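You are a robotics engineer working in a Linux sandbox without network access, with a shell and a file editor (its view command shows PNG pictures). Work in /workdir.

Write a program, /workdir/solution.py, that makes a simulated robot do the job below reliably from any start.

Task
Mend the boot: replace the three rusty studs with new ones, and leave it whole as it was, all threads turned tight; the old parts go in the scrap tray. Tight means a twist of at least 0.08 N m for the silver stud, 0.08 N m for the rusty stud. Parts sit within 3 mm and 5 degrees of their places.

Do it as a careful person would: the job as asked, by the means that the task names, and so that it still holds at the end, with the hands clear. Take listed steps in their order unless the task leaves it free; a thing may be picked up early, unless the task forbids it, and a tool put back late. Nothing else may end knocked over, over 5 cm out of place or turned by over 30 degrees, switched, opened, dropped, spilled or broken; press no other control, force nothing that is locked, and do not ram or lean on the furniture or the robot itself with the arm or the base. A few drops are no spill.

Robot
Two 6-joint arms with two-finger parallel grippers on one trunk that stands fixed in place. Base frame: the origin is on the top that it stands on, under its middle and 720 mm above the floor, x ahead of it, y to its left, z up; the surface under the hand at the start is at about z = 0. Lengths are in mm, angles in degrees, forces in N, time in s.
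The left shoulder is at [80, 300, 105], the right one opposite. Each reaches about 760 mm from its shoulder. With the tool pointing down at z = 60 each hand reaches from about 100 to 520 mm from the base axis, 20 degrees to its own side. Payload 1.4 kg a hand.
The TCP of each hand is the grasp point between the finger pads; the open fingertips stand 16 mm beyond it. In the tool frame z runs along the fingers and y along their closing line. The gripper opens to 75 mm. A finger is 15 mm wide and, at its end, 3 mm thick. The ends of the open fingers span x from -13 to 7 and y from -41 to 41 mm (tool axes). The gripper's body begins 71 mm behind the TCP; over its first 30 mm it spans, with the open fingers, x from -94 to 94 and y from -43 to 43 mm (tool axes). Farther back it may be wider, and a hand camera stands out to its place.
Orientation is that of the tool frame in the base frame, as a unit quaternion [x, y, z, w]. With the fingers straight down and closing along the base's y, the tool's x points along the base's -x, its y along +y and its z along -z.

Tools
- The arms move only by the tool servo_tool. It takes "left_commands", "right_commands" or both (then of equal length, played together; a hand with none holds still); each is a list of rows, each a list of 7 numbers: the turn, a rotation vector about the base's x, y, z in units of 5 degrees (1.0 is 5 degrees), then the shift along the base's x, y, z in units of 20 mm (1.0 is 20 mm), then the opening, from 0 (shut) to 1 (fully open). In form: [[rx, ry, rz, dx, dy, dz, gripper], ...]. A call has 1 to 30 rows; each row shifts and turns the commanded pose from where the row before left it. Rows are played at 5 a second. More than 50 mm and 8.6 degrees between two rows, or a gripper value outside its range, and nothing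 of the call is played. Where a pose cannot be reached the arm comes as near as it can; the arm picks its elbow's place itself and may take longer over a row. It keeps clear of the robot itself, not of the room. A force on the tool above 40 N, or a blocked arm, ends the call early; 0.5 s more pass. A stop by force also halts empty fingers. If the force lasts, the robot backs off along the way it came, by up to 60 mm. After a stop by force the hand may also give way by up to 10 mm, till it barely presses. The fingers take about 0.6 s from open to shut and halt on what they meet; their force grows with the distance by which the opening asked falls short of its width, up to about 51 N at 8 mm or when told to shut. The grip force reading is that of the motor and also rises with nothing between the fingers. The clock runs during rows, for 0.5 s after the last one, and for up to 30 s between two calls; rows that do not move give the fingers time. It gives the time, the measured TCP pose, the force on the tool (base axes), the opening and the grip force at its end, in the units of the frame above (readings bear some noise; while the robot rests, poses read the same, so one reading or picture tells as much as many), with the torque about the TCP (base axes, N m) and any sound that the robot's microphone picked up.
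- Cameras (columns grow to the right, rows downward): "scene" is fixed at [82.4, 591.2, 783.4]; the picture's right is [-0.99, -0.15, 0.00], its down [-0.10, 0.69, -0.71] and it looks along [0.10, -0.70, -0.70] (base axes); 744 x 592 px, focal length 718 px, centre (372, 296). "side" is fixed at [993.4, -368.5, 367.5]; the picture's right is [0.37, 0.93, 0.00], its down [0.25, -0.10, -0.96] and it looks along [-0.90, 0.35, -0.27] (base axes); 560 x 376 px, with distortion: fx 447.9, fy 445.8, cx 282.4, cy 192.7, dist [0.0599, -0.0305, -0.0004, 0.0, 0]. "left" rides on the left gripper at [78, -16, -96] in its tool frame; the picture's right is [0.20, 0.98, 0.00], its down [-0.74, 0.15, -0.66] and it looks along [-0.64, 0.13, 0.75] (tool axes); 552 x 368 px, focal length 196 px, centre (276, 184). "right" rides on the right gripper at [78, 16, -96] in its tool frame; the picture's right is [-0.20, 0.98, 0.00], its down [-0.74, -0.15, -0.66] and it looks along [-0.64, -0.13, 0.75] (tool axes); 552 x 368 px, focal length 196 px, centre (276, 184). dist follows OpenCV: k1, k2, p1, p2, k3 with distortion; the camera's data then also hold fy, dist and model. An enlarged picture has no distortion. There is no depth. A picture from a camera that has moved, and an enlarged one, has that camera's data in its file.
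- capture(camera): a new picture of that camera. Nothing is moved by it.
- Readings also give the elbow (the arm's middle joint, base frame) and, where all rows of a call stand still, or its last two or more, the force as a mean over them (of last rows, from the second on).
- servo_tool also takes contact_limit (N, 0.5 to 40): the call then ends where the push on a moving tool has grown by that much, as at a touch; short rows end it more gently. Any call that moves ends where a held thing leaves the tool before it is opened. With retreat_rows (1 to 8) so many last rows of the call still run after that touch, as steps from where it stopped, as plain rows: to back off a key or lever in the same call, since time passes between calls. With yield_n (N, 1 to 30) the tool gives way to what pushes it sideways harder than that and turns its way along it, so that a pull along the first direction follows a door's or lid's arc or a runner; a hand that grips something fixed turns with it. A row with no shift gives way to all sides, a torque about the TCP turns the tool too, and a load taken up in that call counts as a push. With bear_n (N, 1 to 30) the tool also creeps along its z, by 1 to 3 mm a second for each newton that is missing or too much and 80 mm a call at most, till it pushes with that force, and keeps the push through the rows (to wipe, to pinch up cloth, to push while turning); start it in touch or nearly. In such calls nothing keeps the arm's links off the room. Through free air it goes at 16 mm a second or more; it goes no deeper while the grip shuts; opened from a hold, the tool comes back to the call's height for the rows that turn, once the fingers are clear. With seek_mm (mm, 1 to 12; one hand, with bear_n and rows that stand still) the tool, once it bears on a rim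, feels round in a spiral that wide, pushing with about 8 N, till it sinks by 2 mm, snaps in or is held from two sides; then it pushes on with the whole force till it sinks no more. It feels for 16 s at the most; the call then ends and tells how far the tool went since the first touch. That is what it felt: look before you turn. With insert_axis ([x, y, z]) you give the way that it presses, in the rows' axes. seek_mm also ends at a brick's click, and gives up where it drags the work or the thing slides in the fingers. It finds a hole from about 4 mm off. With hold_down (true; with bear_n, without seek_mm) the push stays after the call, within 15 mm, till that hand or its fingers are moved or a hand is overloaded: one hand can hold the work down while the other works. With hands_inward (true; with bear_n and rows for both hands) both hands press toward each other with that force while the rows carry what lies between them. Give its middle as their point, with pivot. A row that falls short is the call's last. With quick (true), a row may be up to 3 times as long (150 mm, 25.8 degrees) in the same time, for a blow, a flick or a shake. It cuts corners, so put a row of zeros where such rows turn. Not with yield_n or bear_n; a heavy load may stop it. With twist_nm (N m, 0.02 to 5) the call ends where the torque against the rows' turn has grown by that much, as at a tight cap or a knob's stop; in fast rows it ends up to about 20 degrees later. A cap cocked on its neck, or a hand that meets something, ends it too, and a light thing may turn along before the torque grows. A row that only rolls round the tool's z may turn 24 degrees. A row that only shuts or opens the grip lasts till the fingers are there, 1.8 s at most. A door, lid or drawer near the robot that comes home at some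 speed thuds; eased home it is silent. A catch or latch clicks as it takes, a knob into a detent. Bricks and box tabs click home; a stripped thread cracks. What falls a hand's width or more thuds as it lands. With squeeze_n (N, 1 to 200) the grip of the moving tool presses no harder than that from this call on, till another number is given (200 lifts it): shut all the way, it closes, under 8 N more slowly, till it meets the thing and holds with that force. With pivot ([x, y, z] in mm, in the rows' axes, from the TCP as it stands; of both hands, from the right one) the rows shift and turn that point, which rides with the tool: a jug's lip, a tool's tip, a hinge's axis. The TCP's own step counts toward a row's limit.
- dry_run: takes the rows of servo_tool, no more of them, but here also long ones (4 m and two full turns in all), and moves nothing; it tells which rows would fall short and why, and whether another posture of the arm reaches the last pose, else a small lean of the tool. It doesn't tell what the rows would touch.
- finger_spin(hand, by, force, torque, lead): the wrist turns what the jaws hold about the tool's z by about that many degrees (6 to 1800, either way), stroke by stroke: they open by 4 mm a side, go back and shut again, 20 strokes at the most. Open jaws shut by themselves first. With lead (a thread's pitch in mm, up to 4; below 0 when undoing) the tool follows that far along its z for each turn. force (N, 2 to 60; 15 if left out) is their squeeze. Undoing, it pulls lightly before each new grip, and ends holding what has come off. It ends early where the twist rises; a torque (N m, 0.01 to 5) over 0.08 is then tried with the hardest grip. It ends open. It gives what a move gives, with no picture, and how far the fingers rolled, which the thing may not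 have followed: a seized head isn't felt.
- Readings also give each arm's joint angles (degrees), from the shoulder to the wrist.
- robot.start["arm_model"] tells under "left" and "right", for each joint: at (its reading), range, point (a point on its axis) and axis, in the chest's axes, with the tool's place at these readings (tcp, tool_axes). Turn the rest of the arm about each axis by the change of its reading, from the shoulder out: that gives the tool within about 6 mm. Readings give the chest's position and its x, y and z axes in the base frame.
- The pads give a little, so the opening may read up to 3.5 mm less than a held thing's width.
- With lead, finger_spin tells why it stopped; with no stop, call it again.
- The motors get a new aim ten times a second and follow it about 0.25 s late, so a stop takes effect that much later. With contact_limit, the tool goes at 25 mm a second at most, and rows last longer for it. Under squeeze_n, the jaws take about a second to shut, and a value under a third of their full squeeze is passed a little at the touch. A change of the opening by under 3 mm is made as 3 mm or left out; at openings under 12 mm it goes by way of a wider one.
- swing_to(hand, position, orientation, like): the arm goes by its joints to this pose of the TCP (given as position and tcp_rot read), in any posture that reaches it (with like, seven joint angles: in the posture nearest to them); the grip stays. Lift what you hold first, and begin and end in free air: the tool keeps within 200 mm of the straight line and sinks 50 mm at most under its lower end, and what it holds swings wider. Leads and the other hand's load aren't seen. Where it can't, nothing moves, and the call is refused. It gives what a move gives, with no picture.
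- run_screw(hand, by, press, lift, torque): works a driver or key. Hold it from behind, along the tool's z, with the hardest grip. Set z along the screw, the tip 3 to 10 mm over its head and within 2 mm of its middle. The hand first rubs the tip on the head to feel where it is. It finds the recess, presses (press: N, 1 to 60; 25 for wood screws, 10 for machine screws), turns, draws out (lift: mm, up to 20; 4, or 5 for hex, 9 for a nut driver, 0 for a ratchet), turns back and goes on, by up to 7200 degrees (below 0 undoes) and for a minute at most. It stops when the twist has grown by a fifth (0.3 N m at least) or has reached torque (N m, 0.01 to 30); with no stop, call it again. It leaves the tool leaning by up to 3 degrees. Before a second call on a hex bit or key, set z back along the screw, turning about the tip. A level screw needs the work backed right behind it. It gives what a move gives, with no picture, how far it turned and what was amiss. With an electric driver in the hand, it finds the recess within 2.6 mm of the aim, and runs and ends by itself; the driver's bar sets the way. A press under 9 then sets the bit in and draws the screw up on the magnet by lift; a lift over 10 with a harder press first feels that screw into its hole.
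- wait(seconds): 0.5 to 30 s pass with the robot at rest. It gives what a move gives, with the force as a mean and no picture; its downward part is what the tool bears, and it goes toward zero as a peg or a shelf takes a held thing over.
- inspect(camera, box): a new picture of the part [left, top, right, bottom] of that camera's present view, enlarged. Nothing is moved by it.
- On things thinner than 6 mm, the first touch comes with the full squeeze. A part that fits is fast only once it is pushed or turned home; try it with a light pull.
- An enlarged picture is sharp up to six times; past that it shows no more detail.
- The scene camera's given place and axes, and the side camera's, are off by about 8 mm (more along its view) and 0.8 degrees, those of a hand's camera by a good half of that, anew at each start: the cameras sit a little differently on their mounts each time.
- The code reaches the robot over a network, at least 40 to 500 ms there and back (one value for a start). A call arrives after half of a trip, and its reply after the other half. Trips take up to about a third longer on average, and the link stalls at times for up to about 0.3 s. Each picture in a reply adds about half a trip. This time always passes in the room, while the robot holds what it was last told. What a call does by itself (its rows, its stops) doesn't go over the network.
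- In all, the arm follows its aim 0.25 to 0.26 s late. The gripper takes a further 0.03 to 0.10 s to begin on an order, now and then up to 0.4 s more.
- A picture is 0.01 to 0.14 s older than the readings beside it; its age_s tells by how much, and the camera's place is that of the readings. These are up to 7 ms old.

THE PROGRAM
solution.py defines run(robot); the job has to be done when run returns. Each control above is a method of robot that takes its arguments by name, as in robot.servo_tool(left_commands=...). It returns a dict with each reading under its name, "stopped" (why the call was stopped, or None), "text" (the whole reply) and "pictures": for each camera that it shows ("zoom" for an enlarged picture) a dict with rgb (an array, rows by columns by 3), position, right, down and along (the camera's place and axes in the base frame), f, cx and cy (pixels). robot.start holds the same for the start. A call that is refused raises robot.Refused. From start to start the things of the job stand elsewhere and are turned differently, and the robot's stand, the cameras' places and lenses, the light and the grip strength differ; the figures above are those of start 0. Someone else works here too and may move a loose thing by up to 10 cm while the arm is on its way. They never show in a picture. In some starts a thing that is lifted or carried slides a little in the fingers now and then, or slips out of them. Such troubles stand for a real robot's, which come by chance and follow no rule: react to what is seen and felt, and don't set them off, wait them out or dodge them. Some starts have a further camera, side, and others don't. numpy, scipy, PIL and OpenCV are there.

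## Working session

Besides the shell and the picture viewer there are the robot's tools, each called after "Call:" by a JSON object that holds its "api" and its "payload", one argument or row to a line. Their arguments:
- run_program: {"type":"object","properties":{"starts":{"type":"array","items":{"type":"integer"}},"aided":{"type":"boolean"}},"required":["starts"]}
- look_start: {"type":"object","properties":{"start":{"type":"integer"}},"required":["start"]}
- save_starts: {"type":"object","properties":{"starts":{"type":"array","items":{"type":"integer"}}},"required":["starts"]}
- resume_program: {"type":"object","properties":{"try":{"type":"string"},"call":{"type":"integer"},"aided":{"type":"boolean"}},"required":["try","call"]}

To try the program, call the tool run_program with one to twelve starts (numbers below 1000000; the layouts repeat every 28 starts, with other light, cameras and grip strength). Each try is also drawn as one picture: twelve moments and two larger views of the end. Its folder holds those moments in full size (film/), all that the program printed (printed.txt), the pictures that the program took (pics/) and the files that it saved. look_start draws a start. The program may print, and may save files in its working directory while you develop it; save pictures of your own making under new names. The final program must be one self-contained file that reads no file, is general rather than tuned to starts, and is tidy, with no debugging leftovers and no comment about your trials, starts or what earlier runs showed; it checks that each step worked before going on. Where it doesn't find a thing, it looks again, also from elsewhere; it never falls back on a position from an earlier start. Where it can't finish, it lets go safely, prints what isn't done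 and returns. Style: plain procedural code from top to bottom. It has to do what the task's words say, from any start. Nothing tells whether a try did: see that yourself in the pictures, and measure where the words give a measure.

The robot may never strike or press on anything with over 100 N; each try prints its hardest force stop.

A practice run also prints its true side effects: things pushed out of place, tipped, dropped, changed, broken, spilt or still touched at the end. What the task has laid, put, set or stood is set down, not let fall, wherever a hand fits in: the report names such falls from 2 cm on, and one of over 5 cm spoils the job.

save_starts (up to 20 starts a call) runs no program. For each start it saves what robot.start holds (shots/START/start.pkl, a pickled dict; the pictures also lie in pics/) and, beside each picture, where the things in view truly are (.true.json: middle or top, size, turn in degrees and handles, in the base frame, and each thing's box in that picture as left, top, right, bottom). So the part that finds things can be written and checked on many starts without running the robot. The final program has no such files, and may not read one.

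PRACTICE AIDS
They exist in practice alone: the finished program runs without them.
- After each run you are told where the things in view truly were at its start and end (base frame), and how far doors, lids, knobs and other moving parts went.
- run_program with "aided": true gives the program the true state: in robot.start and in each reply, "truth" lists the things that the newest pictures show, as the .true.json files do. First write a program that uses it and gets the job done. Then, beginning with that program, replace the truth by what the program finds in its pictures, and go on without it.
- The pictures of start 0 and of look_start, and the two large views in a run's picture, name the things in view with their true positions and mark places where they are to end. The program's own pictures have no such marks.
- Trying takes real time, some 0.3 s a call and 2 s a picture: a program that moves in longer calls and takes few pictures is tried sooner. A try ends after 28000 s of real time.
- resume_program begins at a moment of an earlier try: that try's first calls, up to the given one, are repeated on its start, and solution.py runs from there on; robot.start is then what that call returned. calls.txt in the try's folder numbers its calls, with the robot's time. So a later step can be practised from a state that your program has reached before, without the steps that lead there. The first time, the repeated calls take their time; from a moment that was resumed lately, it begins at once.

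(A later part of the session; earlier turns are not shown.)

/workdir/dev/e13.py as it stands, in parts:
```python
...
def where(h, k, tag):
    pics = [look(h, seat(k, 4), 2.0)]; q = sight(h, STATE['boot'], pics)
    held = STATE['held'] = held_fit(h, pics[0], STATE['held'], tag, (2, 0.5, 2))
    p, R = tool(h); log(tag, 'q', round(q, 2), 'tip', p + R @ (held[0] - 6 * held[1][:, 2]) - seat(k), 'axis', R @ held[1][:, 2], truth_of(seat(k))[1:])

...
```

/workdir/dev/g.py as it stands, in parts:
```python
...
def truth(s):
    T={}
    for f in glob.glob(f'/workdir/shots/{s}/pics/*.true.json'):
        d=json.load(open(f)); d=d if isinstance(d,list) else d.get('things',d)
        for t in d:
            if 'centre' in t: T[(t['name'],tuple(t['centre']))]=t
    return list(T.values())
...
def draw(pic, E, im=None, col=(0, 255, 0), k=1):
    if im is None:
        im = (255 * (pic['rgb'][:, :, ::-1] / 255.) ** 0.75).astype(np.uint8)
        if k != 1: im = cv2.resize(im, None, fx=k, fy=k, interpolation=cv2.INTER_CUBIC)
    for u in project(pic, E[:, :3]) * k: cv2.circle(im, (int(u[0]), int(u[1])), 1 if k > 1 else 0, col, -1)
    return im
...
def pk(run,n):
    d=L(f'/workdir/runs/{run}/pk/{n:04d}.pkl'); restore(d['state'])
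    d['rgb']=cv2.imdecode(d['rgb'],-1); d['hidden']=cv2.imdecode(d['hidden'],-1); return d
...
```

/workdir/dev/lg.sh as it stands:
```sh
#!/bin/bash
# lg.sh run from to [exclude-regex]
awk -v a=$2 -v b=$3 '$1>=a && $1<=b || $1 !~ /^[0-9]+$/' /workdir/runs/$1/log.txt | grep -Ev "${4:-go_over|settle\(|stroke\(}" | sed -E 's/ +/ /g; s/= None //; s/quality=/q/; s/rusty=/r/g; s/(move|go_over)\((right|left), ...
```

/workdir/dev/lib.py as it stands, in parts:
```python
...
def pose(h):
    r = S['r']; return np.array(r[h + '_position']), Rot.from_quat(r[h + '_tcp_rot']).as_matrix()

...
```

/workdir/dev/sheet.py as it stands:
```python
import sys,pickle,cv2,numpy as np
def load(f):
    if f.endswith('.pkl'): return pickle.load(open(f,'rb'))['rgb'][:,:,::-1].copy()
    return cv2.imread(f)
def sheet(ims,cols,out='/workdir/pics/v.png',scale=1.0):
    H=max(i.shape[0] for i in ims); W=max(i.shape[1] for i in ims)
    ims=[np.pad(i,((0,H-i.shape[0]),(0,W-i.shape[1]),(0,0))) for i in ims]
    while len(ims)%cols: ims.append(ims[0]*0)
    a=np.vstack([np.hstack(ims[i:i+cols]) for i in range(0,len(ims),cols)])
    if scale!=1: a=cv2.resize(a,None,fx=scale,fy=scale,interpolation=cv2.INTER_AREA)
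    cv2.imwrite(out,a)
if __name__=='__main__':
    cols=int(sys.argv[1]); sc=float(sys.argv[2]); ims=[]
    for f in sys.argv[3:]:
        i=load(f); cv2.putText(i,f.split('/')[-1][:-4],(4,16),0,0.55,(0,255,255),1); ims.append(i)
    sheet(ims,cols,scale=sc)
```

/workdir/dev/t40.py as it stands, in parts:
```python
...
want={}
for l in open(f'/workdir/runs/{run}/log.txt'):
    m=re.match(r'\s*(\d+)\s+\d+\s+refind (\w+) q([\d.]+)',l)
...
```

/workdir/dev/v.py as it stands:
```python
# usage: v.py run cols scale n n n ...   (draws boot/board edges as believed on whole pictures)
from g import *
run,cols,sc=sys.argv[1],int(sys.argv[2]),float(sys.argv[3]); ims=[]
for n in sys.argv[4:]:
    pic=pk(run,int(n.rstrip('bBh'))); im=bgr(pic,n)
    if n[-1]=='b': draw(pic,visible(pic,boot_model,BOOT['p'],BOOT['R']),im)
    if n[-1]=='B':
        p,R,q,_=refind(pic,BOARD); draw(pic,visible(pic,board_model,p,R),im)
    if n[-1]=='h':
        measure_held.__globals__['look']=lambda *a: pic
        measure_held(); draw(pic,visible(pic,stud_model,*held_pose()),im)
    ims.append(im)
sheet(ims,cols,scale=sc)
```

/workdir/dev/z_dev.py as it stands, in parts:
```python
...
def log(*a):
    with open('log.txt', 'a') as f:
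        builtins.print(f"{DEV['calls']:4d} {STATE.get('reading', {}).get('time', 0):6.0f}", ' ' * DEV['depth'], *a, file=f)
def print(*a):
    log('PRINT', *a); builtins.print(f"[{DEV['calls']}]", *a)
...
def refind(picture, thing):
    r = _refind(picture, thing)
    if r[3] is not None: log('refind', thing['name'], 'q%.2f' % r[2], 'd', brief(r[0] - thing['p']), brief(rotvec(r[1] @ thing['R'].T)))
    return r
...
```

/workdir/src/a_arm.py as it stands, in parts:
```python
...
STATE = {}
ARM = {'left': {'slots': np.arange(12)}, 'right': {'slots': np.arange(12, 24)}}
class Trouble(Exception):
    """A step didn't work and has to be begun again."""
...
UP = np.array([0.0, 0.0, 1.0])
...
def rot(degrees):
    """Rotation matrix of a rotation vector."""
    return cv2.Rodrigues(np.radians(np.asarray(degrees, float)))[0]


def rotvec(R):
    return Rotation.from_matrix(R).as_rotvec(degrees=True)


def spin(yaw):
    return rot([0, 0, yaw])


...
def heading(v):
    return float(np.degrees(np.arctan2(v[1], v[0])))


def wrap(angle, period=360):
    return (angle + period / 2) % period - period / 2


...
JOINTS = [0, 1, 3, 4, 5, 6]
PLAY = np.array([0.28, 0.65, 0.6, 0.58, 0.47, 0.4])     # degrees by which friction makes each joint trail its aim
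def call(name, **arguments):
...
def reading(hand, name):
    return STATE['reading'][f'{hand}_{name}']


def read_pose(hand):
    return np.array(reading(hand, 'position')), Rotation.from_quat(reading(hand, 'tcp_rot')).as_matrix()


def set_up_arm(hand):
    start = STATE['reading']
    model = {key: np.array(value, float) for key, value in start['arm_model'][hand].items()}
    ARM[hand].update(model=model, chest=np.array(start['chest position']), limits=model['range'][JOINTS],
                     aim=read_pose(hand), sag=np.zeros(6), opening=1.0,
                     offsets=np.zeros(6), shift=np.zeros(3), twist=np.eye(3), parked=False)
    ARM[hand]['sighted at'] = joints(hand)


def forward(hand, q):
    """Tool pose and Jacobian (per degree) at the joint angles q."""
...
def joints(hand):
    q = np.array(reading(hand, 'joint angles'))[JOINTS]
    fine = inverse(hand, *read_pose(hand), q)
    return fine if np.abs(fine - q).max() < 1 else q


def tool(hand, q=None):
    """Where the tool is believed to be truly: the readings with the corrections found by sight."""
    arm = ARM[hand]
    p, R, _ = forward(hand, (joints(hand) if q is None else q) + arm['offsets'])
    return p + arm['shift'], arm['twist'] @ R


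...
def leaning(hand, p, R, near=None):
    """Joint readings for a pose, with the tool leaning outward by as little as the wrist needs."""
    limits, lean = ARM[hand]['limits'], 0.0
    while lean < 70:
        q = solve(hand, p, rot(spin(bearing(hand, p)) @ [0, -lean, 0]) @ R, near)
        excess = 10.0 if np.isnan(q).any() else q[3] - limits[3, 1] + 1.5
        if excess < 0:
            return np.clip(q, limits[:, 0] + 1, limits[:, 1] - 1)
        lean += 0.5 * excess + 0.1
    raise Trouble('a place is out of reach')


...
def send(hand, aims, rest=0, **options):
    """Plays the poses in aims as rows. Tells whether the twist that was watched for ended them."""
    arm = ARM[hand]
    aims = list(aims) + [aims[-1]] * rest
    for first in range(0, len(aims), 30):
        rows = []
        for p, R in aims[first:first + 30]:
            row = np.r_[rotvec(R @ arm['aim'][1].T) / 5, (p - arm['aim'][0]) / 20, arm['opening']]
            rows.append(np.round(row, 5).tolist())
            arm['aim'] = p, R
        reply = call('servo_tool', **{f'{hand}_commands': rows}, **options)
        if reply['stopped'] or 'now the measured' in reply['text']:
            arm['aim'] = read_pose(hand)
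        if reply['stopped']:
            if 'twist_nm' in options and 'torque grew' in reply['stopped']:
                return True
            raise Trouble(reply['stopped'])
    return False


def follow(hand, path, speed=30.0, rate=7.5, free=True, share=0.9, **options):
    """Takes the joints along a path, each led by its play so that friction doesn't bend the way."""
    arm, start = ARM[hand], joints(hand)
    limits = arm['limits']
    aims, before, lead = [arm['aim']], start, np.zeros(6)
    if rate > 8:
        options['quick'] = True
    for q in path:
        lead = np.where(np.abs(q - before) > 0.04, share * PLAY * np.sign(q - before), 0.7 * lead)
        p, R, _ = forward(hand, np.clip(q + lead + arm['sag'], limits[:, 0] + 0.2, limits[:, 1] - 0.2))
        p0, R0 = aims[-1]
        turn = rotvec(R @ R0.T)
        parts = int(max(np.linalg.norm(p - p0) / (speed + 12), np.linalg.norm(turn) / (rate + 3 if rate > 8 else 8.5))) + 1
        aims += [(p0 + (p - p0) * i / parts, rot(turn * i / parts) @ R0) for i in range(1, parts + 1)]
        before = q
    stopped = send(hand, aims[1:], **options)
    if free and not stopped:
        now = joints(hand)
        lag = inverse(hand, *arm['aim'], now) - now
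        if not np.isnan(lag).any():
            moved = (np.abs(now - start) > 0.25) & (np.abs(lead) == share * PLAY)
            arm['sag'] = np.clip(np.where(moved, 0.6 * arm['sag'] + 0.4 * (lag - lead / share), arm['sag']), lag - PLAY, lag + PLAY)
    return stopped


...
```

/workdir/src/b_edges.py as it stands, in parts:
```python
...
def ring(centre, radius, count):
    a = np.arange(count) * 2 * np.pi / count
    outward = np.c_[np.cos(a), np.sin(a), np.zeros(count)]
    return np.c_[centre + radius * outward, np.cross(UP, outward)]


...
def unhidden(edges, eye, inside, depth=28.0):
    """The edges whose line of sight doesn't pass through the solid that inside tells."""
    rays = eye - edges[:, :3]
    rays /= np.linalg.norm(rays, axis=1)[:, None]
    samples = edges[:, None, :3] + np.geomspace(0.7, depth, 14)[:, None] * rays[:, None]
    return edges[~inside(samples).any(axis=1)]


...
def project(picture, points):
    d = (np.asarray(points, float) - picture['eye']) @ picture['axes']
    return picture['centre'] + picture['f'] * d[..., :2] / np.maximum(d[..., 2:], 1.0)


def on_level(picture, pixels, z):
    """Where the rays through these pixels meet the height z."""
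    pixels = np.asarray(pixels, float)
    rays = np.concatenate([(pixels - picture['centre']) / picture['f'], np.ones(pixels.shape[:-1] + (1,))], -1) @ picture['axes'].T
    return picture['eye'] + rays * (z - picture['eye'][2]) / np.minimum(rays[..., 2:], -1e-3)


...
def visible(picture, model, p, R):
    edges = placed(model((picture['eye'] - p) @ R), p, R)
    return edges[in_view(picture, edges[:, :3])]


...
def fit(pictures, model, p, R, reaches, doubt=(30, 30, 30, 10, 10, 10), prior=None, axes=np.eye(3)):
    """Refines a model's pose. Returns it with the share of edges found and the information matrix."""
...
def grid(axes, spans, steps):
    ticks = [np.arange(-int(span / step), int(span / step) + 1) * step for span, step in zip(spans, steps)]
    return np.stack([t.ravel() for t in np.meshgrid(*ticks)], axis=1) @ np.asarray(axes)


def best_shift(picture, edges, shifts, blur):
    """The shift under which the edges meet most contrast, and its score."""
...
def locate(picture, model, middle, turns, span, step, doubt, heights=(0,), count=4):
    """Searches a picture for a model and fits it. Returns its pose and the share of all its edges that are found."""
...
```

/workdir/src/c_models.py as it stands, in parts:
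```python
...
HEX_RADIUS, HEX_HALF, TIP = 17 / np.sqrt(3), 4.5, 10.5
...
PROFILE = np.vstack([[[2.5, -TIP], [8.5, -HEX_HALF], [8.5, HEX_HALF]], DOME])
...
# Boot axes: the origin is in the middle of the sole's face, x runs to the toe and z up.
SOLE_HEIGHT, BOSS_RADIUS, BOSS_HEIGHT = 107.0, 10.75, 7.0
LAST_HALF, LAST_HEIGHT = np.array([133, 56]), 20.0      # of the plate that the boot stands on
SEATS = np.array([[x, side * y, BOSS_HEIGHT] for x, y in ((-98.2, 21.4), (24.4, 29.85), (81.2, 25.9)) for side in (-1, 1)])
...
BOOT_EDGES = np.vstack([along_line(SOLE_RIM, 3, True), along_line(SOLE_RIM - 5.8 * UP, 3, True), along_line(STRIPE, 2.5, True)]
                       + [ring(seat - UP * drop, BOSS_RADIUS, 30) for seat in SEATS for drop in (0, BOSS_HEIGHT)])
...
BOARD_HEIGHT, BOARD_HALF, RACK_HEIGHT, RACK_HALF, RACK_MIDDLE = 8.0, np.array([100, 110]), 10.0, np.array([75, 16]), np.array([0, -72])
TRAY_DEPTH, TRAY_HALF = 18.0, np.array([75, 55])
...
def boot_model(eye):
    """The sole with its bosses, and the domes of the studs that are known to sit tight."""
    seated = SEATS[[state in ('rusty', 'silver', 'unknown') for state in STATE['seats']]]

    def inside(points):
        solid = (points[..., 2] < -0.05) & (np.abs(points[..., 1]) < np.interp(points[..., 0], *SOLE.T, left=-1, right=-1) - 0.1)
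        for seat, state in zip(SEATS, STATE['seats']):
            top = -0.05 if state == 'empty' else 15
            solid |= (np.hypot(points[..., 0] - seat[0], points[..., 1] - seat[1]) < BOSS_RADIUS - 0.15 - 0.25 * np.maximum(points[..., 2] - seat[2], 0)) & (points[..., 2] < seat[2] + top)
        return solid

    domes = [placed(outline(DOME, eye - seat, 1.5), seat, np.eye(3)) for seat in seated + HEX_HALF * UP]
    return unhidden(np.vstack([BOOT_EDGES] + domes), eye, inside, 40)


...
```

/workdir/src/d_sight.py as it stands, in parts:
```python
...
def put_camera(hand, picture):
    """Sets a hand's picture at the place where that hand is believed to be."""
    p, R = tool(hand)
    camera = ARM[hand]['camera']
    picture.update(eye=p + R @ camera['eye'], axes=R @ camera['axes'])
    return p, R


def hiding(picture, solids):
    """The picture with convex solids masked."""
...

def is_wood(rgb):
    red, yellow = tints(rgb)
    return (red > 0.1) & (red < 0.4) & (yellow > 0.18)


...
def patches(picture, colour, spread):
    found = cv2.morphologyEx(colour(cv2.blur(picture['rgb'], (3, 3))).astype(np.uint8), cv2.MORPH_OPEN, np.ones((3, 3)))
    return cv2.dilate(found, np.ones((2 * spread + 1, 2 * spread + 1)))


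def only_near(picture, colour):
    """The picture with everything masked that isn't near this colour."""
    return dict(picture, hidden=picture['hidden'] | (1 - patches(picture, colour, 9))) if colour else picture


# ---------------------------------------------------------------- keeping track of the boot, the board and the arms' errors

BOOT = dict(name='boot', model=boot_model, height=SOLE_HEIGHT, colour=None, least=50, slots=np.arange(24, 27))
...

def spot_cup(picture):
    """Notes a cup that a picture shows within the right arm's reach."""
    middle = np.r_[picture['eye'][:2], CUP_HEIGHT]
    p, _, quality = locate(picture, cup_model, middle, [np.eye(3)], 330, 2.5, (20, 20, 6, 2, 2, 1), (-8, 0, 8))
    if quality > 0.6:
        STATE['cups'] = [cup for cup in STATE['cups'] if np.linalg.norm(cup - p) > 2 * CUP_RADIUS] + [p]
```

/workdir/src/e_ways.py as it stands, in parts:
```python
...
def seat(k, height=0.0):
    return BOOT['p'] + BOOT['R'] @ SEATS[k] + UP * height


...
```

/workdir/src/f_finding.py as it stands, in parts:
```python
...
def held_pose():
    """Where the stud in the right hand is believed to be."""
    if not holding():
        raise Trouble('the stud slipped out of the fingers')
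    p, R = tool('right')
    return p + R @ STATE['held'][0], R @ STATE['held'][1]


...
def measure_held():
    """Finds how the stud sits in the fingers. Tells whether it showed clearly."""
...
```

```bash
cd /workdir && W=170 dev/lg.sh 021_start12 530 552 'refind|xxx' | sed -E 's/ Tz[^ ]+//; s/ g[0-9.]+ $//' | tail -26
```

```text
 531 818 roll(plan, 51.02, 20) = False -> l [291.8,108.2,132.8] <y51 z[0.06,0.08,-0.99]> F[0.6, -0.1, 0.9] w31.5
 532 818 settle(left, [293.5,109.8,119.8], <y51 z[0.07,0.08,-0.99]>, [0,0,13], 1.30, 2) -> l [291.9,108.2,132.9] <y51 z[0.07,0.08,-0.99]> F[0.6, -0.1, 0.9] w31.5 
 533 820 shut(left, 20) = 16.50 -> l [292.5,109.2,133] <y51 z[0.07,0.08,-0.99]> F[-0.3, -0.6, -1.2] w16.5
 534 824 roll(plan, -128.76, 12, -1.50) = False -> l [294.5,109.6,131.8] <y-129 z[-0.07,-0.09,-0.99]> F[0.3, -1.8, 0.6] w16.5
 534 824 stroke(plan, -1, 20, 12, -1.50) = False out1.01 TRUE silver [283, 120, 121] yaw-126.0 tilt0 z[109, 133] 
 536 828 roll(plan, 51.30, 20) = False -> l [293.3,109.5,132.8] <y52 z[0.06,0.09,-0.99]> F[1.4, -1.3, 0.3] w30.6
 537 828 settle(left, [293.5,110.6,119.5], <y51 z[0.07,0.08,-0.99]>, [0,0,13], 1.30, 2) -> l [293.2,108.7,132.5] <y52 z[0.07,0.09,-0.99]> F[1.4, -1.3, 0.3] w30.6 
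 538 830 shut(left, 20) = 16.50 -> l [293,110.3,131.7] <y52 z[0.06,0.09,-0.99]> F[1.4, -1.6, -0.7] w16.5
 539 841 roll(plan, -128.76, 7, -1.50) = False -> l [289.6,119.5,127.8] <y-128 z[-0.09,-0.05,-0.99]> F[-0.3, 1.8, -1.4] w16.7
 539 841 stroke(plan, -1, 20, 7, -1.50) = False out0.51 TRUE silver [278, 133, 119] yaw55.0 tilt0 z[106, 131] 
 541 845 roll(plan, 51.97, 20) = False -> l [308.8,114.8,133.2] <y52 z[0.14,0.1,-0.99]> F[4.4, 0.1, 3] w30.8
 544 847 settle(left, [281.6,121.4,119.3], <y52 z[0.06,0.08,-0.99]>, [0,0,13], 1.30, 2) -> l [302.6,116.5,134.4] <y53 z[0.15,0.08,-0.99]> F[10.9, -1, 3.2] w30.1 g
 545 849 shut(left, 20) = 0.00 -> l [284.2,114.5,135.1] <y53 z[0.08,0.05,-1]> F[6.4, -0.3, 2.6] w0.0
 545 849 PRINT put_in: the fingers missed the stud
 546 850 > put_in(0)
 546 850 > screw_in(0)
 546 850 > begin_strokes(0)
 547 854 go_over([266,134,181], <y-39 z[0,0,-1]>) -> l [247.7,126.9,176.6] <y-41 z[0.01,-0.12,-0.99]> F[0.2, 0.8, -1] w31.0
 550 856 move([279,121.6,160.9], <y-39 z[0.08,-0.07,-0.99]>) -> l [273.1,121.1,159.4] <y-40 z[0.06,-0.06,-1]> F[-3, 1.7, -2.7] w31.0
 552 856 seated_stud(left, 0) = {out=-0.14 flats=79.27 rFalse} TRUE silver [268, 133, 120] yaw-37.0 tilt0 z[108, 133] 
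```

```bash
cd /workdir && tail -qn1 runs/021_start*/log.txt; cd dev; cat > t42.py <<'EOF'
from g import *
T=truth(23); print([(t['centre']) for t in T if t['name']=='rusty stud'])
for n in (406,409,419,432,435,447):
    pic=pk('021_start23',n); b=[t for t in pic['truth'] if t['name']=='football boot'][0]
    p,R,q,info=refind(pic,BOOT)
    print(n,'seat believed',seat(0),'seen',p+R@SEATS[0],'q%.2f'%q,len(visible(pic,boot_model,p,R)),'true',np.r_[b['centre'][:2],107]+spin(b['yaw'])@SEATS[0], 'sd',np.sqrt(np.diag(np.linalg.inv(info))))
EOF
python3 t42.py; cd ..; python3 dev/v.py 021_start23 2 1.6 432b 447b 433h 448h
```

```text
1058   2017  END real 2962 cpu 155
1085   1645  END real 2685 cpu 467
 372    698  END real 1030 cpu 77
 892   1555  END real 2387 cpu 90
 606    926  END real 1478 cpu 180
 964   1767  END real 2734 cpu 148
[[117.0, 103.0, 120.0], [213.0, 11.0, 120.0], [185.0, -63.0, 120.0]]
406 seat believed [111.19 101.56 114.  ] seen [110.95 102.07 114.05] q0.77 256 true [117.93 104.03 114.  ] sd [0.62 0.89 0.39 0.25 0.23 0.37]
409 seat believed [111.05 101.71 114.  ] seen [111.05 102.27 113.76] q0.75 287 true [117.93 104.03 114.  ] sd [0.54 0.79 0.39 0.25 0.23 0.31]
419 seat believed [111.64 102.28 114.  ] seen [110.96 102.32 113.69] q0.75 249 true [117.93 104.03 114.  ] sd [0.76 1.04 0.39 0.25 0.25 0.43]
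432 seat believed [111.41 102.72 114.  ] seen [113.76 102.57 111.69] q0.76 266 true [117.93 104.03 114.  ] sd [0.76 0.4  0.31 0.3  0.2  0.46]
435 seat believed [112.22 102.65 114.  ] seen [112.67 102.05 114.14] q0.77 263 true [117.93 104.03 114.  ] sd [0.64 0.37 0.27 0.26 0.19 0.4 ]
447 seat believed [112.59 102.4  114.  ] seen [112.09 102.31 114.55] q0.78 258 true [117.93 104.03 114.  ] sd [0.77 1.11 0.41 0.27 0.25 0.42]
```

View /workdir/pics/v.png

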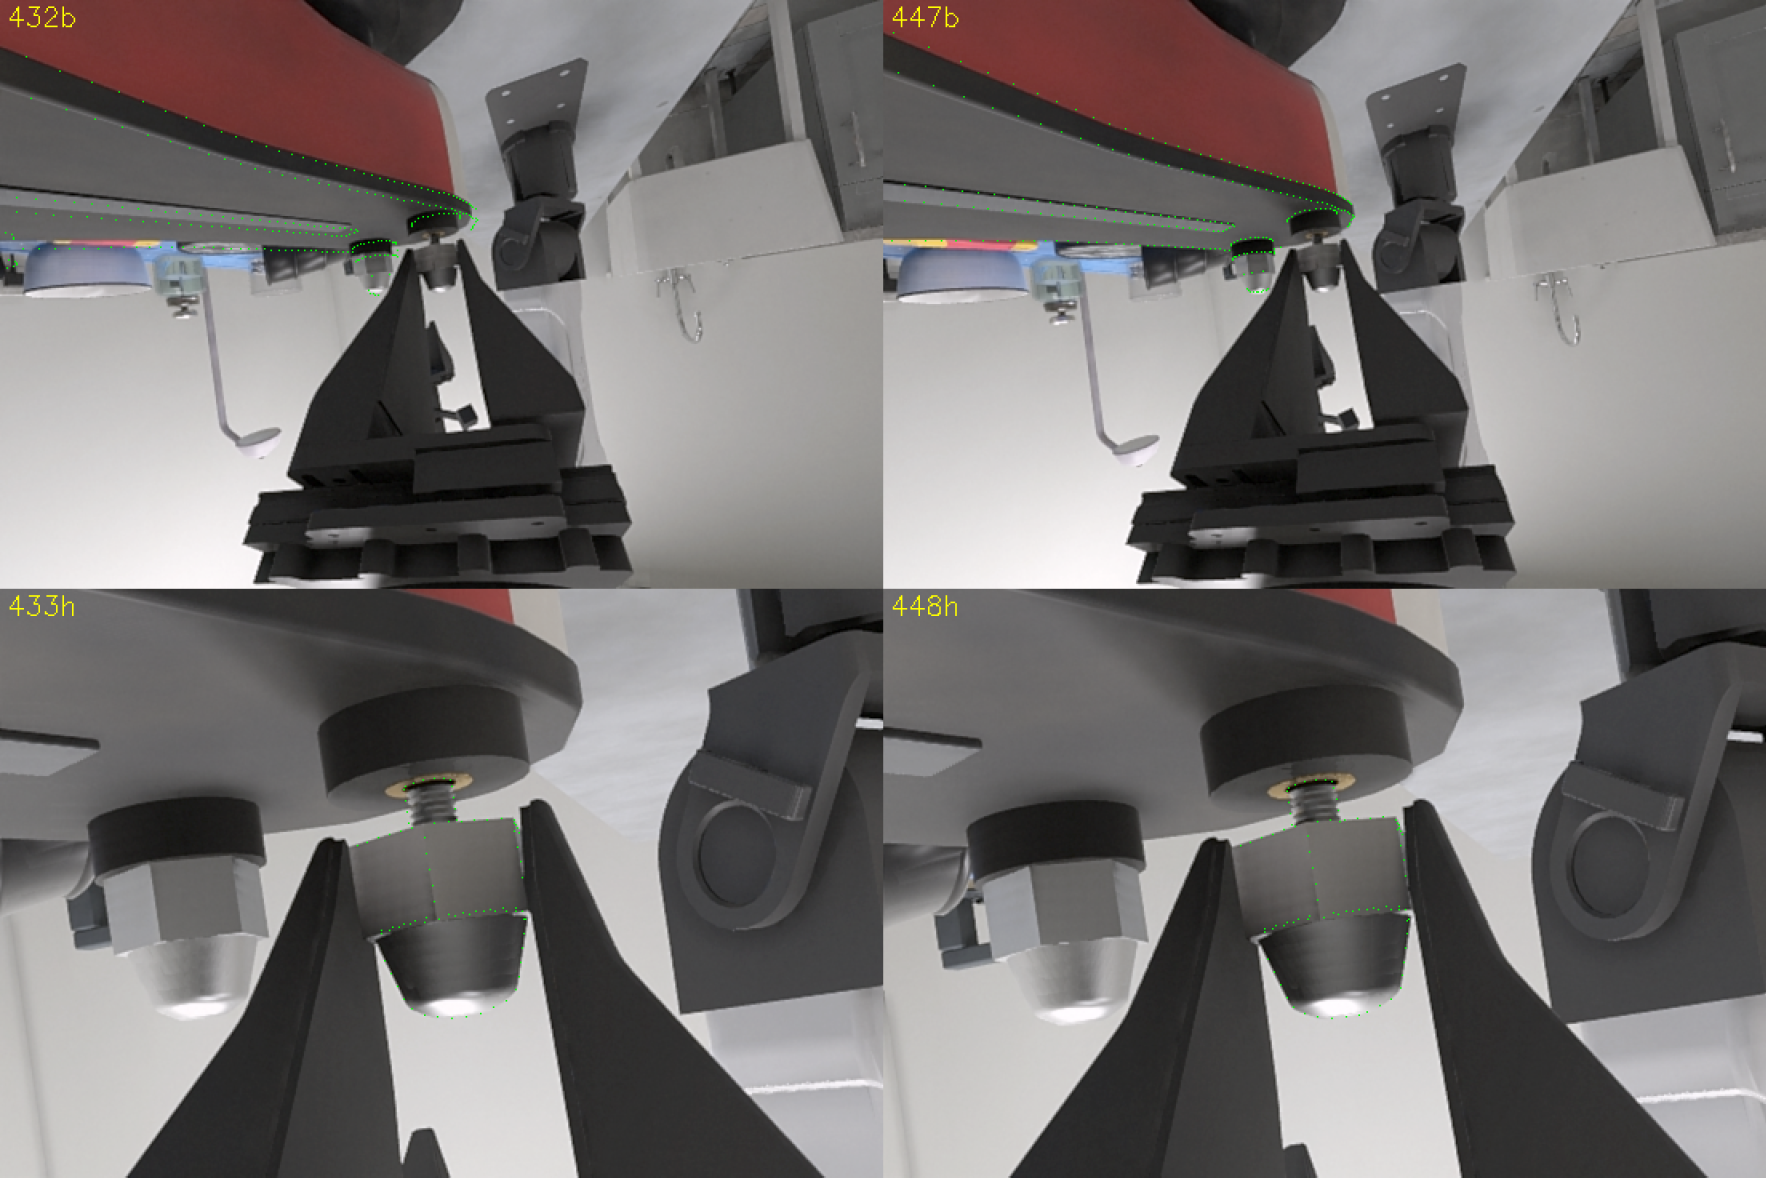

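```bash
cd /workdir/dev; cat > t43.py <<'EOF'
from g import *
import re
# pairs (whole, zoom) inside stand_in_hole; report tip - seat for different boot fits
ims=[]
def rows(run):
    k=None
    for l in open(f'/workdir/runs/{run}/log.txt'):
        m=re.match(r'\s*(\d+)\s+\d+\s+> stand_in_hole\((\d)\)',l)
        if m: k=int(m[2])
        if '> screw_in' in l or 'PRINT' in l: k=None
        m=re.match(r'\s*(\d+)\s+\d+\s+measure_held.*TRUE silver \[(-?\d+), (-?\d+), (\d+)\].* z\[(\d+)',l)
        if m and k is not None and int(m[5])<116: yield int(m[1]),k,np.array([int(m[2]),int(m[3])])
def boss_model(k):
    def model(eye):
        E=boot_model(eye); near=np.linalg.norm(E[:,:2]-SEATS[k][:2],axis=1)<(12 if ONLY else 70)
        return np.vstack([E[near]]+([ring(SEATS[k],INS,24)] if INS else []))
    return model
for run in sys.argv[1:]:
    for n,k,true in rows(run):
        W=pk(run,n-1); Z=pk(run,n); put_camera('right',W)
        measure_held.__globals__['look']=lambda *a: Z
        measure_held(); p,R=held_pose(); tip=p-TIP*R[:,2]
        Rt=tool('right')[1]; B=np.c_[np.cross(Rt[:,1],UP),Rt[:,1],UP]
        b=[t for t in Z['truth'] if t['name']=='football boot'][0]; ts=np.r_[b['centre'][:2],107]+spin(b['yaw'])@SEATS[k]
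        Zm=hiding(Z,[p+np.vstack([ring(UP*z,r+(1.5 if z>-10 else .3),12)[:,:3] for r,z in PROFILE[1:]])@R.T, p+np.vstack([ring(UP*z,3,12)[:,:3] for z in (-10.5,0)])@R.T])
        out=[(tip-seat(k))@B]
        for ONLY,INS,pics,doubt in ((0,0,[W,Zm],(15,15,15,3,3,5)),(1,0,[Zm],(5,5,5,.05,.05,.05)),(1,4.5,[Zm],(5,5,5,.05,.05,.05))):
            P,Q,q,info=fit(pics,boot_model if len(pics)>1 else boss_model(k),BOOT['p'],BOOT['R'],[8,5,3,2,2],doubt)
            out.append(np.r_[(tip-P-Q@SEATS[k])@B,q])
        print(run[4:],n,k,'true',np.round((np.r_[true,114]-ts)@B)[:2],*[np.round(o,1) for o in out])
        if len(ims)<6: ims.append(draw(Z,visible(Zm,boss_model(k),P,Q)))
sheet(ims,3,scale=1.0)
EOF
python3 t43.py 021_start23 021_start1 021_start8 021_start12
```

```text
Traceback (most recent call last):
  File "/workdir/dev/t43.py", line 32, in <module>
    sheet(ims,3,scale=1.0)
    ~~~~~^^^^^^^^^^^^^^^^^
  File "/workdir/dev/sheet.py", line 6, in sheet
    H=max(i.shape[0] for i in ims); W=max(i.shape[1] for i in ims)
ValueError: max() iterable argument is empty
```

```bash
cd /workdir/dev; grep -m2 "measure_held.*z\[114" ../runs/021_start23/log.txt | cut -c1-260; sed -i 's/TRUE silver \\\[(-?\\d+), (-?\\d+), (\\d+)\\\].\* z/TRUE silver \\[(-?\\d+)\\.0, (-?\\d+)\\.0, (\\d+)\\.0\\].* z/' t43.py; python3 t43.py 021_start23 021_start1 021_start8 021_start12
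```

```text
 407    729    measure_held() = True ([1.3,0.0,12.5], <y0 z[-0.72,0.02,-0.7]>) world ([111.9,107.6,125.6], <y78 z[0.0,0.01,1.0]>)TRUE silver [119.0, 113.0, 126.0] yaw170.0 tilt3 z[114.0, 139.0] 
 420    742    measure_held() = True ([0.7,0.1,12.5], <y0 z[-0.75,0.01,-0.67]>) world ([111.3,105.6,125.7], <y79 z[0.01,0.01,1.0]>)TRUE silver [118.0, 111.0, 126.0] yaw170.0 tilt1 z[114.0, 139.0] 
start23 407 0 true [9. 0.] [5.8 0.2 1.1] [6.6 0.1 0.8 0.7] [6.8 0.  0.8 0.7] [ 8.3 -0.1  0.2  0.7]
start23 420 0 true [7. 1.] [3.2 0.7 1.2] [5.2 0.4 0.6 0.7] [5.4 0.3 0.6 0.8] [5.8 0.3 0.4 0.7]
start23 433 0 true [-0.  1.] [-4.3  0.6  1.5] [-1.3 -0.   0.3  0.7] [-1.1 -0.1  0.3  0.7] [-0.7 -0.1  0.1  0.7]
start23 436 0 true [-0.  1.] [-4.2  0.4  1.3] [-1.4 -0.   0.3  0.7] [-1.3 -0.1  0.3  0.7] [-0.6 -0.1  0.   0.7]
start23 448 0 true [-0.  1.] [-3.3  0.3  1.2] [-1.1 -0.1  0.4  0.7] [-0.6 -0.2  0.2  0.7] [-0.1 -0.2  0.   0.7]
start23 470 0 true [-1.  1.] [-1.7  0.3  0.4] [-1.3  0.2  0.3  0.7] [-0.9  0.2  0.2  0.8] [-0.7  0.1  0.1  0.8]
start23 627 3 true [-1.  0.] [-0.2 -0.1 -0.1] [-0.2 -0.  -0.   0.7] [-0.3  0.1  0.1  0.9] [-0.2  0.1  0.   0.9]
start23 774 4 true [ 0. -1.] [-0.6 -0.1  0. ] [-0.3  0.1  0.   0.7] [-1.1  0.3  0.3  0.7] [-0.8  0.2  0.2  0.7]
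start1 560 0 true [1. 1.] [ 0.  -0.2 -0. ] [ 0.6 -0.4 -0.   0.7] [-0.4 -0.2  0.1  0.9] [-0.3 -0.2  0.1  0.8]
start1 710 3 true [-0. -0.] [-0.4 -0.1  0. ] [-1.1 -0.2  0.2  0.7] [-1.4 -0.1  0.3  0.6] [-1.2 -0.2  0.2  0.7]
start1 894 4 true [-1.  0.] [ 0.6 -0.2  0. ] [ 0.7 -0.   0.   0.7] [-0.2  0.   0.2  0.8] [-0.   0.   0.1  0.8]
start8 594 3 true [0. 1.] [-1.6 -0.2  0.1] [-1.5 -0.2  0.2  0.7] [-2.4 -0.1  0.4  0.3] [-3.1  0.1  0.6  0.3]
start12 465 0 true [-1.  1.] [-0.7  0.2  0. ] [-0.8  0.2  0.1  0.7] [-1.5  0.1  0.4  0.8] [-1.3  0.1  0.3  0.8]
```

```bash
cd /workdir && cp -r src dev/src_021 && python3 - <<'EOF'
import re
def sub(f, a, b, n=1):
    s = open(f).read(); assert s.count(a) >= 1, (f, a); open(f, 'w').write(s.replace(a, b) if n == 0 else s.replace(a, b, n))
def cut(f, a, b, new):
    s = open(f).read(); i = s.index(a); j = s.index(b, i) if b else len(s); open(f, 'w').write(s[:i] + new + s[j:])
A = 'src/a_arm.py'
sub(A, "limits=model['range'][JOINTS],", "limits=model['range'][JOINTS] + [1.2, -1.2],")
sub(A, "q[3] - limits[3, 1] + 1.5", "q[3] - limits[3, 1] + 0.9")
sub(A, "np.clip(q, limits[:, 0] + 1, limits[:, 1] - 1)", "np.clip(q, limits[:, 0] + 0.5, limits[:, 1] - 0.5)")
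sub(A, "np.clip(q + lead + arm['sag'], limits[:, 0] + 0.2, limits[:, 1] - 0.2)", "np.clip(q + lead + arm['sag'], *limits.T)")
sub(A, """            arm['sag'] = np.clip(np.where(moved, 0.6 * arm['sag'] + 0.4 * (lag - lead / share), arm['sag']), lag - PLAY, lag + PLAY)
""", """            sag = np.where(moved, 0.6 * arm['sag'] + 0.4 * (lag - lead / share), arm['sag'])
            arm['sag'] = np.clip(np.clip(sag, lag - PLAY, lag + PLAY), -1.2, 1.2)
""")
sub(A, """        if reply['stopped']:
            if 'twist_nm'""", """        elif 'out of reach' in reply['text']:
            arm['aim'] = read_pose(hand)
            call('swing_to', hand=hand, position=reading(hand, 'position'), orientation=reading(hand, 'tcp_rot'), like=reading(hand, 'joint angles'))
            raise Trouble(f'the {hand} hand could not go where it was sent')
        if reply['stopped']:
            if 'twist_nm'""")

C = 'src/c_models.py'
sub(C, "SOLE_HEIGHT, BOSS_RADIUS, BOSS_HEIGHT = 107.0, 10.75, 7.0", "SOLE_HEIGHT, BOSS_RADIUS, BOSS_HEIGHT, INSERT_RADIUS = 107.0, 10.75, 7.0, 4.5")
sub(C, '''"""The sole with its bosses, and the domes of the studs that are known to sit tight."""''',
       '''"""The sole with its bosses, the brass inserts of empty seats and the domes of the studs that are known to sit tight."""''')
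sub(C, "    return unhidden(np.vstack([BOOT_EDGES] + domes), eye, inside, 40)",
       "    inserts = [ring(seat, INSERT_RADIUS, 16) for seat, state in zip(SEATS, STATE['seats']) if state == 'empty']\n"
       "    return unhidden(np.vstack([BOOT_EDGES] + domes + inserts), eye, inside, 40)")

D = 'src/d_sight.py'
cut(D, "# ---------------------------------------------------------------- keeping track", "def spot_cup", '''# ---------------------------------------------------------------- keeping track of things and of the arms' errors

BOOT = dict(name='boot', model=boot_model, height=SOLE_HEIGHT, colour=None, slots=np.arange(24, 27))
BOARD = dict(name='board', model=board_model, height=BOARD_HEIGHT, colour=is_tan, turns=range(-32, 33, 4))
TRAY = dict(name='scrap tray', model=tray_model, height=BOARD_HEIGHT + 4 + TRAY_DEPTH, colour=is_green, turns=range(-88, 89, 4))
FIRST_SPREAD = np.diag(np.r_[([1.5] * 6 + [5] * 3 + [1] * 3) * 2, 25, 25, 2] ** 2)
LOOSELY = (15, 15, 15, 3, 3, 5)     # how far a fit may take the boot from its believed pose


def learn(hand, p, R, information):
    """Shares the difference between the boot's believed and seen pose between it and the arm's errors (a Kalman step)."""
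    arm, q = ARM[hand], joints(hand)
    moved = np.abs(q - arm['sighted at']).max()
    strayed = max(0.0, np.linalg.norm((p - BOOT['p'])[:2]) - 12)
    own, spread = np.r_[arm['slots'], BOOT['slots']], STATE['spread']
    spread[own, own] += np.r_[[0] * 6, [0.5 + 0.01 * moved] * 3, [0.25 + 0.005 * moved] * 3, [0.5 + strayed] * 2, 0.25 + strayed / 3] ** 2
    lever = np.eye(6)
    lever[:3, 3:] = np.radians(np.cross(np.eye(3), BOOT['p'] - tool(hand, q)[0])).T
    H = np.zeros((6, len(spread)))
    H[:, own] = np.c_[-lever @ np.c_[forward(hand, q)[2], np.eye(6)], np.eye(6)[:, [0, 1, 5]]]
    spread = STATE['spread'] = np.linalg.inv(np.linalg.inv(spread) + H.T @ information @ H)
    step = spread @ H.T @ information @ np.r_[p - BOOT['p'], rotvec(R @ BOOT['R'].T)]
    arm['sighted at'] = q
    for other in ARM.values():
        offsets, shift, twist = np.split(step[other['slots']], [6, 9])
        other.update(offsets=other['offsets'] + offsets, shift=other['shift'] + shift, twist=rot(twist) @ other['twist'])
    x, y, yaw = step[BOOT['slots']]
    BOOT.update(p=BOOT['p'] + [x, y, 0], R=spin(yaw) @ BOOT['R'])


def refind(picture):
    """Fits the boot to a picture, searching ever more widely round its believed pose."""
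    p, R = BOOT['p'], BOOT['R']
    edges = visible(picture, boot_model, p, R)
    if len(edges) < 50:
        return p, R, 0.0, None
    fits = [fit([picture], boot_model, p, R, [8, 6, 4, 3, 2, 2], LOOSELY)]
    if fits[-1][2] < 0.6:
        shift, _ = best_shift(picture, edges[::3], grid(np.eye(3), [24, 24, 18], [2, 2, 3]), 2.5)
        fits.append(fit([picture], boot_model, p + shift, R, [12, 10, 8, 6, 4, 3, 2, 2], LOOSELY))
    if fits[-1][2] < 0.6:
        turns = [spin(yaw) @ R for yaw in range(-44, 45, 4)]
        p, R, _ = locate(picture, boot_model, p, turns, 130, 2.5, (20, 20, 10, 2, 2, 10), (-14, 0, 14), 2)
        if len(visible(picture, boot_model, p, R)) > 0.6 * len(edges):
            fits.append(fit([picture], boot_model, p, R, [4, 3, 2, 2], LOOSELY))
    return max(fits, key=lambda result: result[2])


def sight(hand, picture, close_up=None):
    """Corrects the believed poses of a hand and of the boot by a picture, and perhaps an enlarged one. Tells whether the boot is in it."""
    p, R, quality, information = refind(picture)
    if quality < 0.48 or R[2, 2] < 0.99:
        return False
    if close_up:
        p, R, _, information = fit([picture, close_up], boot_model, p, R, [8, 5, 3, 2, 2], LOOSELY)
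    for _ in range(2):
        p_old, R_old = tool(hand)
        learn(hand, p, R, information)
        p_new, R_new = put_camera(hand, picture)
        p, R = p_new + R_new @ R_old.T @ (p - p_old), R_new @ R_old.T @ R
        if np.linalg.norm(p_new - p_old) < 2:
            break
    return True


def spot(thing, picture):
    """Sets the board's or the tray's pose from a picture, if enough of it shows there."""
    picture = only_near(picture, thing['colour'])
    if thing is BOARD:
        picture['hidden'] |= patches(picture, is_green, 4)
    turns = [spin(yaw) @ thing['R'] for yaw in thing['turns']]
    p, R, quality = locate(picture, thing['model'], thing['p'], turns, 140, 2.5, (20, 20, 4, 1.5, 1.5, 10), (-8, 0, 8), 2)
    if quality > 0.5:
        p = on_level(picture, project(picture, p), thing['height'] + np.clip(p[2] - thing['height'], -8, 6))
        thing.update(p=np.r_[p[:2], thing['height']], R=spin(heading(R[:, 0])))
    return quality > 0.5


''')
sub(D, "def is_wood(rgb):", 'def is_tan(rgb):\n    """The colour of wood and of brass."""')
sub(D, "def spot_cup", "def spot_cup")
EOF
cd dev; cat > t44.py <<'EOF'
# check spot() on the high pictures of run 021 against the truth, through the held/true relation of the static model
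from g import *
import re
for run in sys.argv[1:]:
    ns=sorted({int(l.split()[0]) for l in open(f'/workdir/runs/{run}/log.txt') if 'spot_tray' in l})
    last=None; out=[]
    for n in ns[:60]:
        try: pic=pk(run,n)
        except Exception: continue
        if last is not None and np.linalg.norm(pic['eye']-last)<6: continue
        last=pic['eye']; line=f"{n:4d} {np.round(pic['eye'])}"
        for thing,name,col,turns in ((BOARD,'stud board',is_tan,range(-32,33,4)),(TRAY,'scrap tray',is_green,range(-88,89,4))):
            thing.update(colour=col,turns=turns); thing['p'][2]=thing['height']
            T=[t for t in pic['truth'] if t['name']==name and 'centre' in t]
            got=[]; loc=locate
            def L2(*a,**k): r=loc(*a,**k); got.append(r); return r
            spot.__globals__['locate']=L2; t=time.time(); ok=spot(thing,pic); spot.__globals__['locate']=loc
            line+=f" | q{got[0][2]:.2f} z{got[0][0][2]-thing['height']:5.1f} "+(f"{np.round(thing['p'][:2]-T[0]['centre'][:2])} {wrap(heading(thing['R'][:,0])-T[0]['yaw'],180):.0f}" if ok and T else '-')
        out.append(line)
    print(run); print('\n'.join(out[:22]))
EOF
python3 t44.py 021_start3 021_start1 > /tmp/a.txt & python3 t44.py 021_start2 021_start12 > /tmp/b.txt; wait; cat /tmp/a.txt /tmp/b.txt | sed -E 's/ +/ /g; s/\.( |\])/\1/g'
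```

```text
021_start3
 17 [ 117 -285 260] | q0.60 z -8.2 [20 15] 0 | q0.62 z 7.5 [ 11 -13] -88
 121 [ 337 -250 259] | q0.33 z -9.5 - | q0.85 z-15.1 [3 6] -1
 131 [ 335 -234 258] | q0.37 z -9.0 - | q0.92 z-14.4 [1 9] -0
 337 [ 117 -294 259] | q0.58 z -0.4 [7 2] -1 | q0.76 z 9.5 [-1 -6] 0
 349 [ 112 -286 257] | q0.58 z -0.3 [5 3] -0 | q0.60 z -4.7 [12 4] 1
 352 [ 127 -280 262] | q0.62 z-13.4 [7 8] 0 | q0.64 z -5.3 [15 3] 0
 365 [ 119 -285 264] | q0.64 z -5.7 [12 11] -1 | q0.64 z 6.7 [-13 2] -1
 369 [ 156 -170 274] | q0.59 z-12.8 [13 4] 1 | q0.76 z 14.1 [-0 -5] -0
 385 [ 113 -293 259] | q0.57 z 6.4 [-4 4] -2 | q0.75 z -4.9 [-13 6] -0
 407 [ 118 -284 263] | q0.63 z-12.4 [ 6 15] 1 | q0.63 z -2.2 [-14 7] 1
 417 [ 263 -468 263] | q0.10 z 0.1 - | q0.20 z 8.0 -
 420 [ 115 -288 260] | q0.59 z -0.3 [4 7] 1 | q0.67 z -4.9 [-12 7] 1
 427 [ 250 -324 268] | q0.65 z -3.8 [2 4] 0 | q0.72 z -4.9 [7 3] 0
 442 [ 117 -295 263] | q0.57 z-11.6 [ 9 14] -0 | q0.73 z-11.7 [15 13] -1
 475 [ 129 -280 253] | q0.60 z-12.2 [13 23] -0 | q0.65 z -0.9 [-9 14] 0
 485 [ 134 -278 263] | q0.63 z 0.4 [ 5 12] 1 | q0.67 z -5.2 [-6 13] 1
 492 [ 122 -283 254] | q0.59 z -0.1 [ 9 10] 0 | q0.68 z -3.9 [-8 10] 1
 502 [ 141 -261 268] | q0.56 z -9.9 [11 8] 1 | q0.57 z -6.2 [13 12] 1
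 508 [ 119 -277 251] | q0.62 z-12.8 [12 18] 1 | q0.65 z -2.7 [-9 12] 1
 519 [ 132 -284 268] | q0.62 z 0.7 [ 6 10] 0 | q0.64 z -5.2 [-5 10] 1
 529 [ 123 -270 262] | q0.59 z-14.5 [11 16] 1 | q0.63 z -4.6 [-6 10] 1
 535 [ 126 -294 270] | q0.60 z -0.2 [ 6 10] 1 | q0.64 z -4.1 [12 12] 1
021_start1
 15 [ 95 -284 250] | q0.66 z 4.2 [22 6] 3 | q0.77 z -3.9 [35 5] 2
 105 [ 293 -312 260] | q0.47 z -9.8 - | q0.92 z-15.8 [26 5] 2
 111 [ 286 -312 261] | q0.47 z -9.4 - | q0.88 z-13.4 [25 5] 3
 258 [ 96 -284 255] | q0.66 z 7.5 [22 11] 4 | q0.69 z -0.8 [33 11] 3
 260 [ 121 -333 262] | q0.69 z 1.4 [22 7] 2 | q0.85 z -6.4 [34 7] 3
 262 [ 100 -243 264] | q0.60 z 6.7 [26 6] 3 | q0.86 z -1.2 [38 5] 3
 265 [ 100 -177 267] | q0.44 z 0.4 - | q0.52 z 0.0 -
 269 [ 160 -187 246] | q0.00 z 0.0 - | q0.00 z 0.0 -
 280 [ 281 -308 263] | q0.50 z -7.9 - | q0.96 z-15.8 [23 9] 2
 283 [ 289 -311 266] | q0.49 z -1.1 - | q0.95 z-10.4 [26 8] 2
 372 [ 282 -309 263] | q0.50 z -8.2 - | q0.96 z-15.4 [24 12] 2
 375 [ 287 -313 268] | q0.50 z -1.0 - | q0.95 z-10.3 [25 7] 2
 387 [ 94 -283 253] | q0.67 z -1.0 [19 5] 3 | q0.71 z-12.1 [28 5] 2
 389 [ 120 -332 262] | q0.68 z -4.2 [22 4] 2 | q0.82 z-11.9 [27 4] 3
 391 [ 100 -242 264] | q0.58 z 6.5 [25 7] 3 | q0.86 z -1.3 [37 5] 2
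 393 [ 228 -193 272] | q0.63 z 6.2 [14 9] 2 | q0.76 z -0.5 [18 8] 2
 395 [ 250 -353 267] | q0.60 z -2.2 [23 9] 3 | q0.96 z -9.6 [29 11] 2
 397 [ 186 -450 268] | q0.44 z -1.6 - | q0.39 z 8.1 -
 399 [ 144 -124 269] | q0.30 z -8.3 - | q0.22 z -8.0 -
 401 [ 76 -172 268] | q0.09 z 8.0 - | q0.00 z 0.0 -
 403 [238 -91 258] | q0.24 z -8.2 - | q0.21 z -8.0 -
 405 [145 -17 253] | q0.00 z 0.0 - | q0.00 z 0.0 -
021_start2
 15 [ 121 -283 280] | q0.66 z 1.4 [-14 0] 1 | q0.56 z -2.0 [-18 -6] -1
 117 [ 272 -202 274] | q0.40 z -3.4 - | q0.88 z-12.3 [-9 -4] 1
 128 [ 286 -202 272] | q0.37 z -1.4 - | q0.95 z-12.3 [-8 -5] 0
 288 [ 115 -273 267] | q0.58 z 0.1 [-13 -3] -0 | q0.56 z 8.4 [-20 -13] -3
 292 [ 98 -277 265] | q0.58 z 0.5 [-14 -2] 1 | q0.58 z -1.5 [-11 -5] -0
 297 [ 113 -265 271] | q0.61 z 0.1 [-14 -5] 0 | q0.66 z 2.7 [-19 -14] -0
 303 [ 119 -275 273] | q0.60 z -0.1 [-16 -5] 1 | q0.57 z 7.0 [-25 -14] -2
 312 [ 184 -306 289] | q0.60 z -1.5 [-16 -4] 0 | q0.79 z-13.0 [-10 -4] -0
 319 [ 130 -283 269] | q0.61 z 1.6 [-14 -4] 1 | q0.61 z 8.8 [-20 -14] 0
 327 [ 192 -267 283] | q0.65 z -1.3 [-15 -2] 1 | q0.74 z-11.8 [-9 -3] 0
 344 [ 125 -287 272] | q0.57 z 1.3 [-17 -5] 0 | q0.80 z -9.7 [-6 -4] 0
 359 [ 121 -273 269] | q0.62 z 0.2 [-18 -3] 1 | q0.70 z -9.6 [-10 -2] 1
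021_start12
 17 [ 112 -282 278] | q0.58 z-13.8 [ 2 -14] -0 | q0.71 z -7.5 [-6 -8] 0
 132 [ 303 -289 273] | q0.56 z -4.8 [ -5 -17] -1 | q0.67 z-11.3 [ -2 -19] -1
 146 [ 314 -292 274] | q0.38 z -0.4 - | q0.94 z -7.5 [ 4 -18] -1
 282 [ 324 -289 269] | q0.41 z -3.0 - | q0.93 z-10.2 [ -4 -11] -2
 285 [ 318 -284 270] | q0.37 z -2.7 - | q0.94 z -9.5 [ -3 -10] -2
 393 [ 112 -289 278] | q0.62 z-14.4 [-1 -6] -3 | q0.58 z -2.3 [-20 -12] -3
 405 [ 120 -281 281] | q0.56 z-13.9 [ 4 -4] -2 | q0.48 z 1.0 -
 409 [ 111 -245 281] | q0.62 z-10.3 [ 5 -29] -3 | q0.64 z 9.5 [-11 -19] -2
 423 [ 116 -280 279] | q0.59 z -4.9 [ 2 -14] -3 | q0.54 z -6.2 [ -6 -27] -3
 430 [ 318 -209 273] | q0.34 z 11.3 - | q0.93 z 4.4 [-10 -20] -3
 576 [ 116 -281 277] | q0.58 z-14.1 [-7 -8] -1 | q0.54 z -9.9 [-20 -11] -1
 579 [ 108 -290 275] | q0.56 z -0.6 [-11 -15] -1 | q0.55 z -9.3 [-22 -13] -1
 629 [ 109 -281 283] | q0.19 z -8.0 - | q0.36 z -8.1 -
 641 [ 228 -119 277] | q0.28 z 7.8 - | q0.20 z 7.9 -
 644 [ 113 -281 282] | q0.18 z -8.0 - | q0.31 z 0.0 -
 656 [ 137 -350 280] | q0.15 z 7.9 - | q0.28 z 8.0 -
 666 [ 109 -223 280] | q0.18 z 8.0 - | q0.31 z -0.1 -
 674 [255 -97 264] | q0.21 z 7.9 - | q0.19 z 0.0 -
 677 [ 118 -282 280] | q0.18 z -8.0 - | q0.27 z 7.9 -
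 689 [ 252 -109 269] | q0.31 z -8.2 - | q0.20 z 0.0 -
 692 [ 116 -284 283] | q0.18 z -8.0 - | q0.27 z 0.0 -
 704 [ 136 -350 281] | q0.15 z 7.9 - | q0.28 z 0.1 -
```

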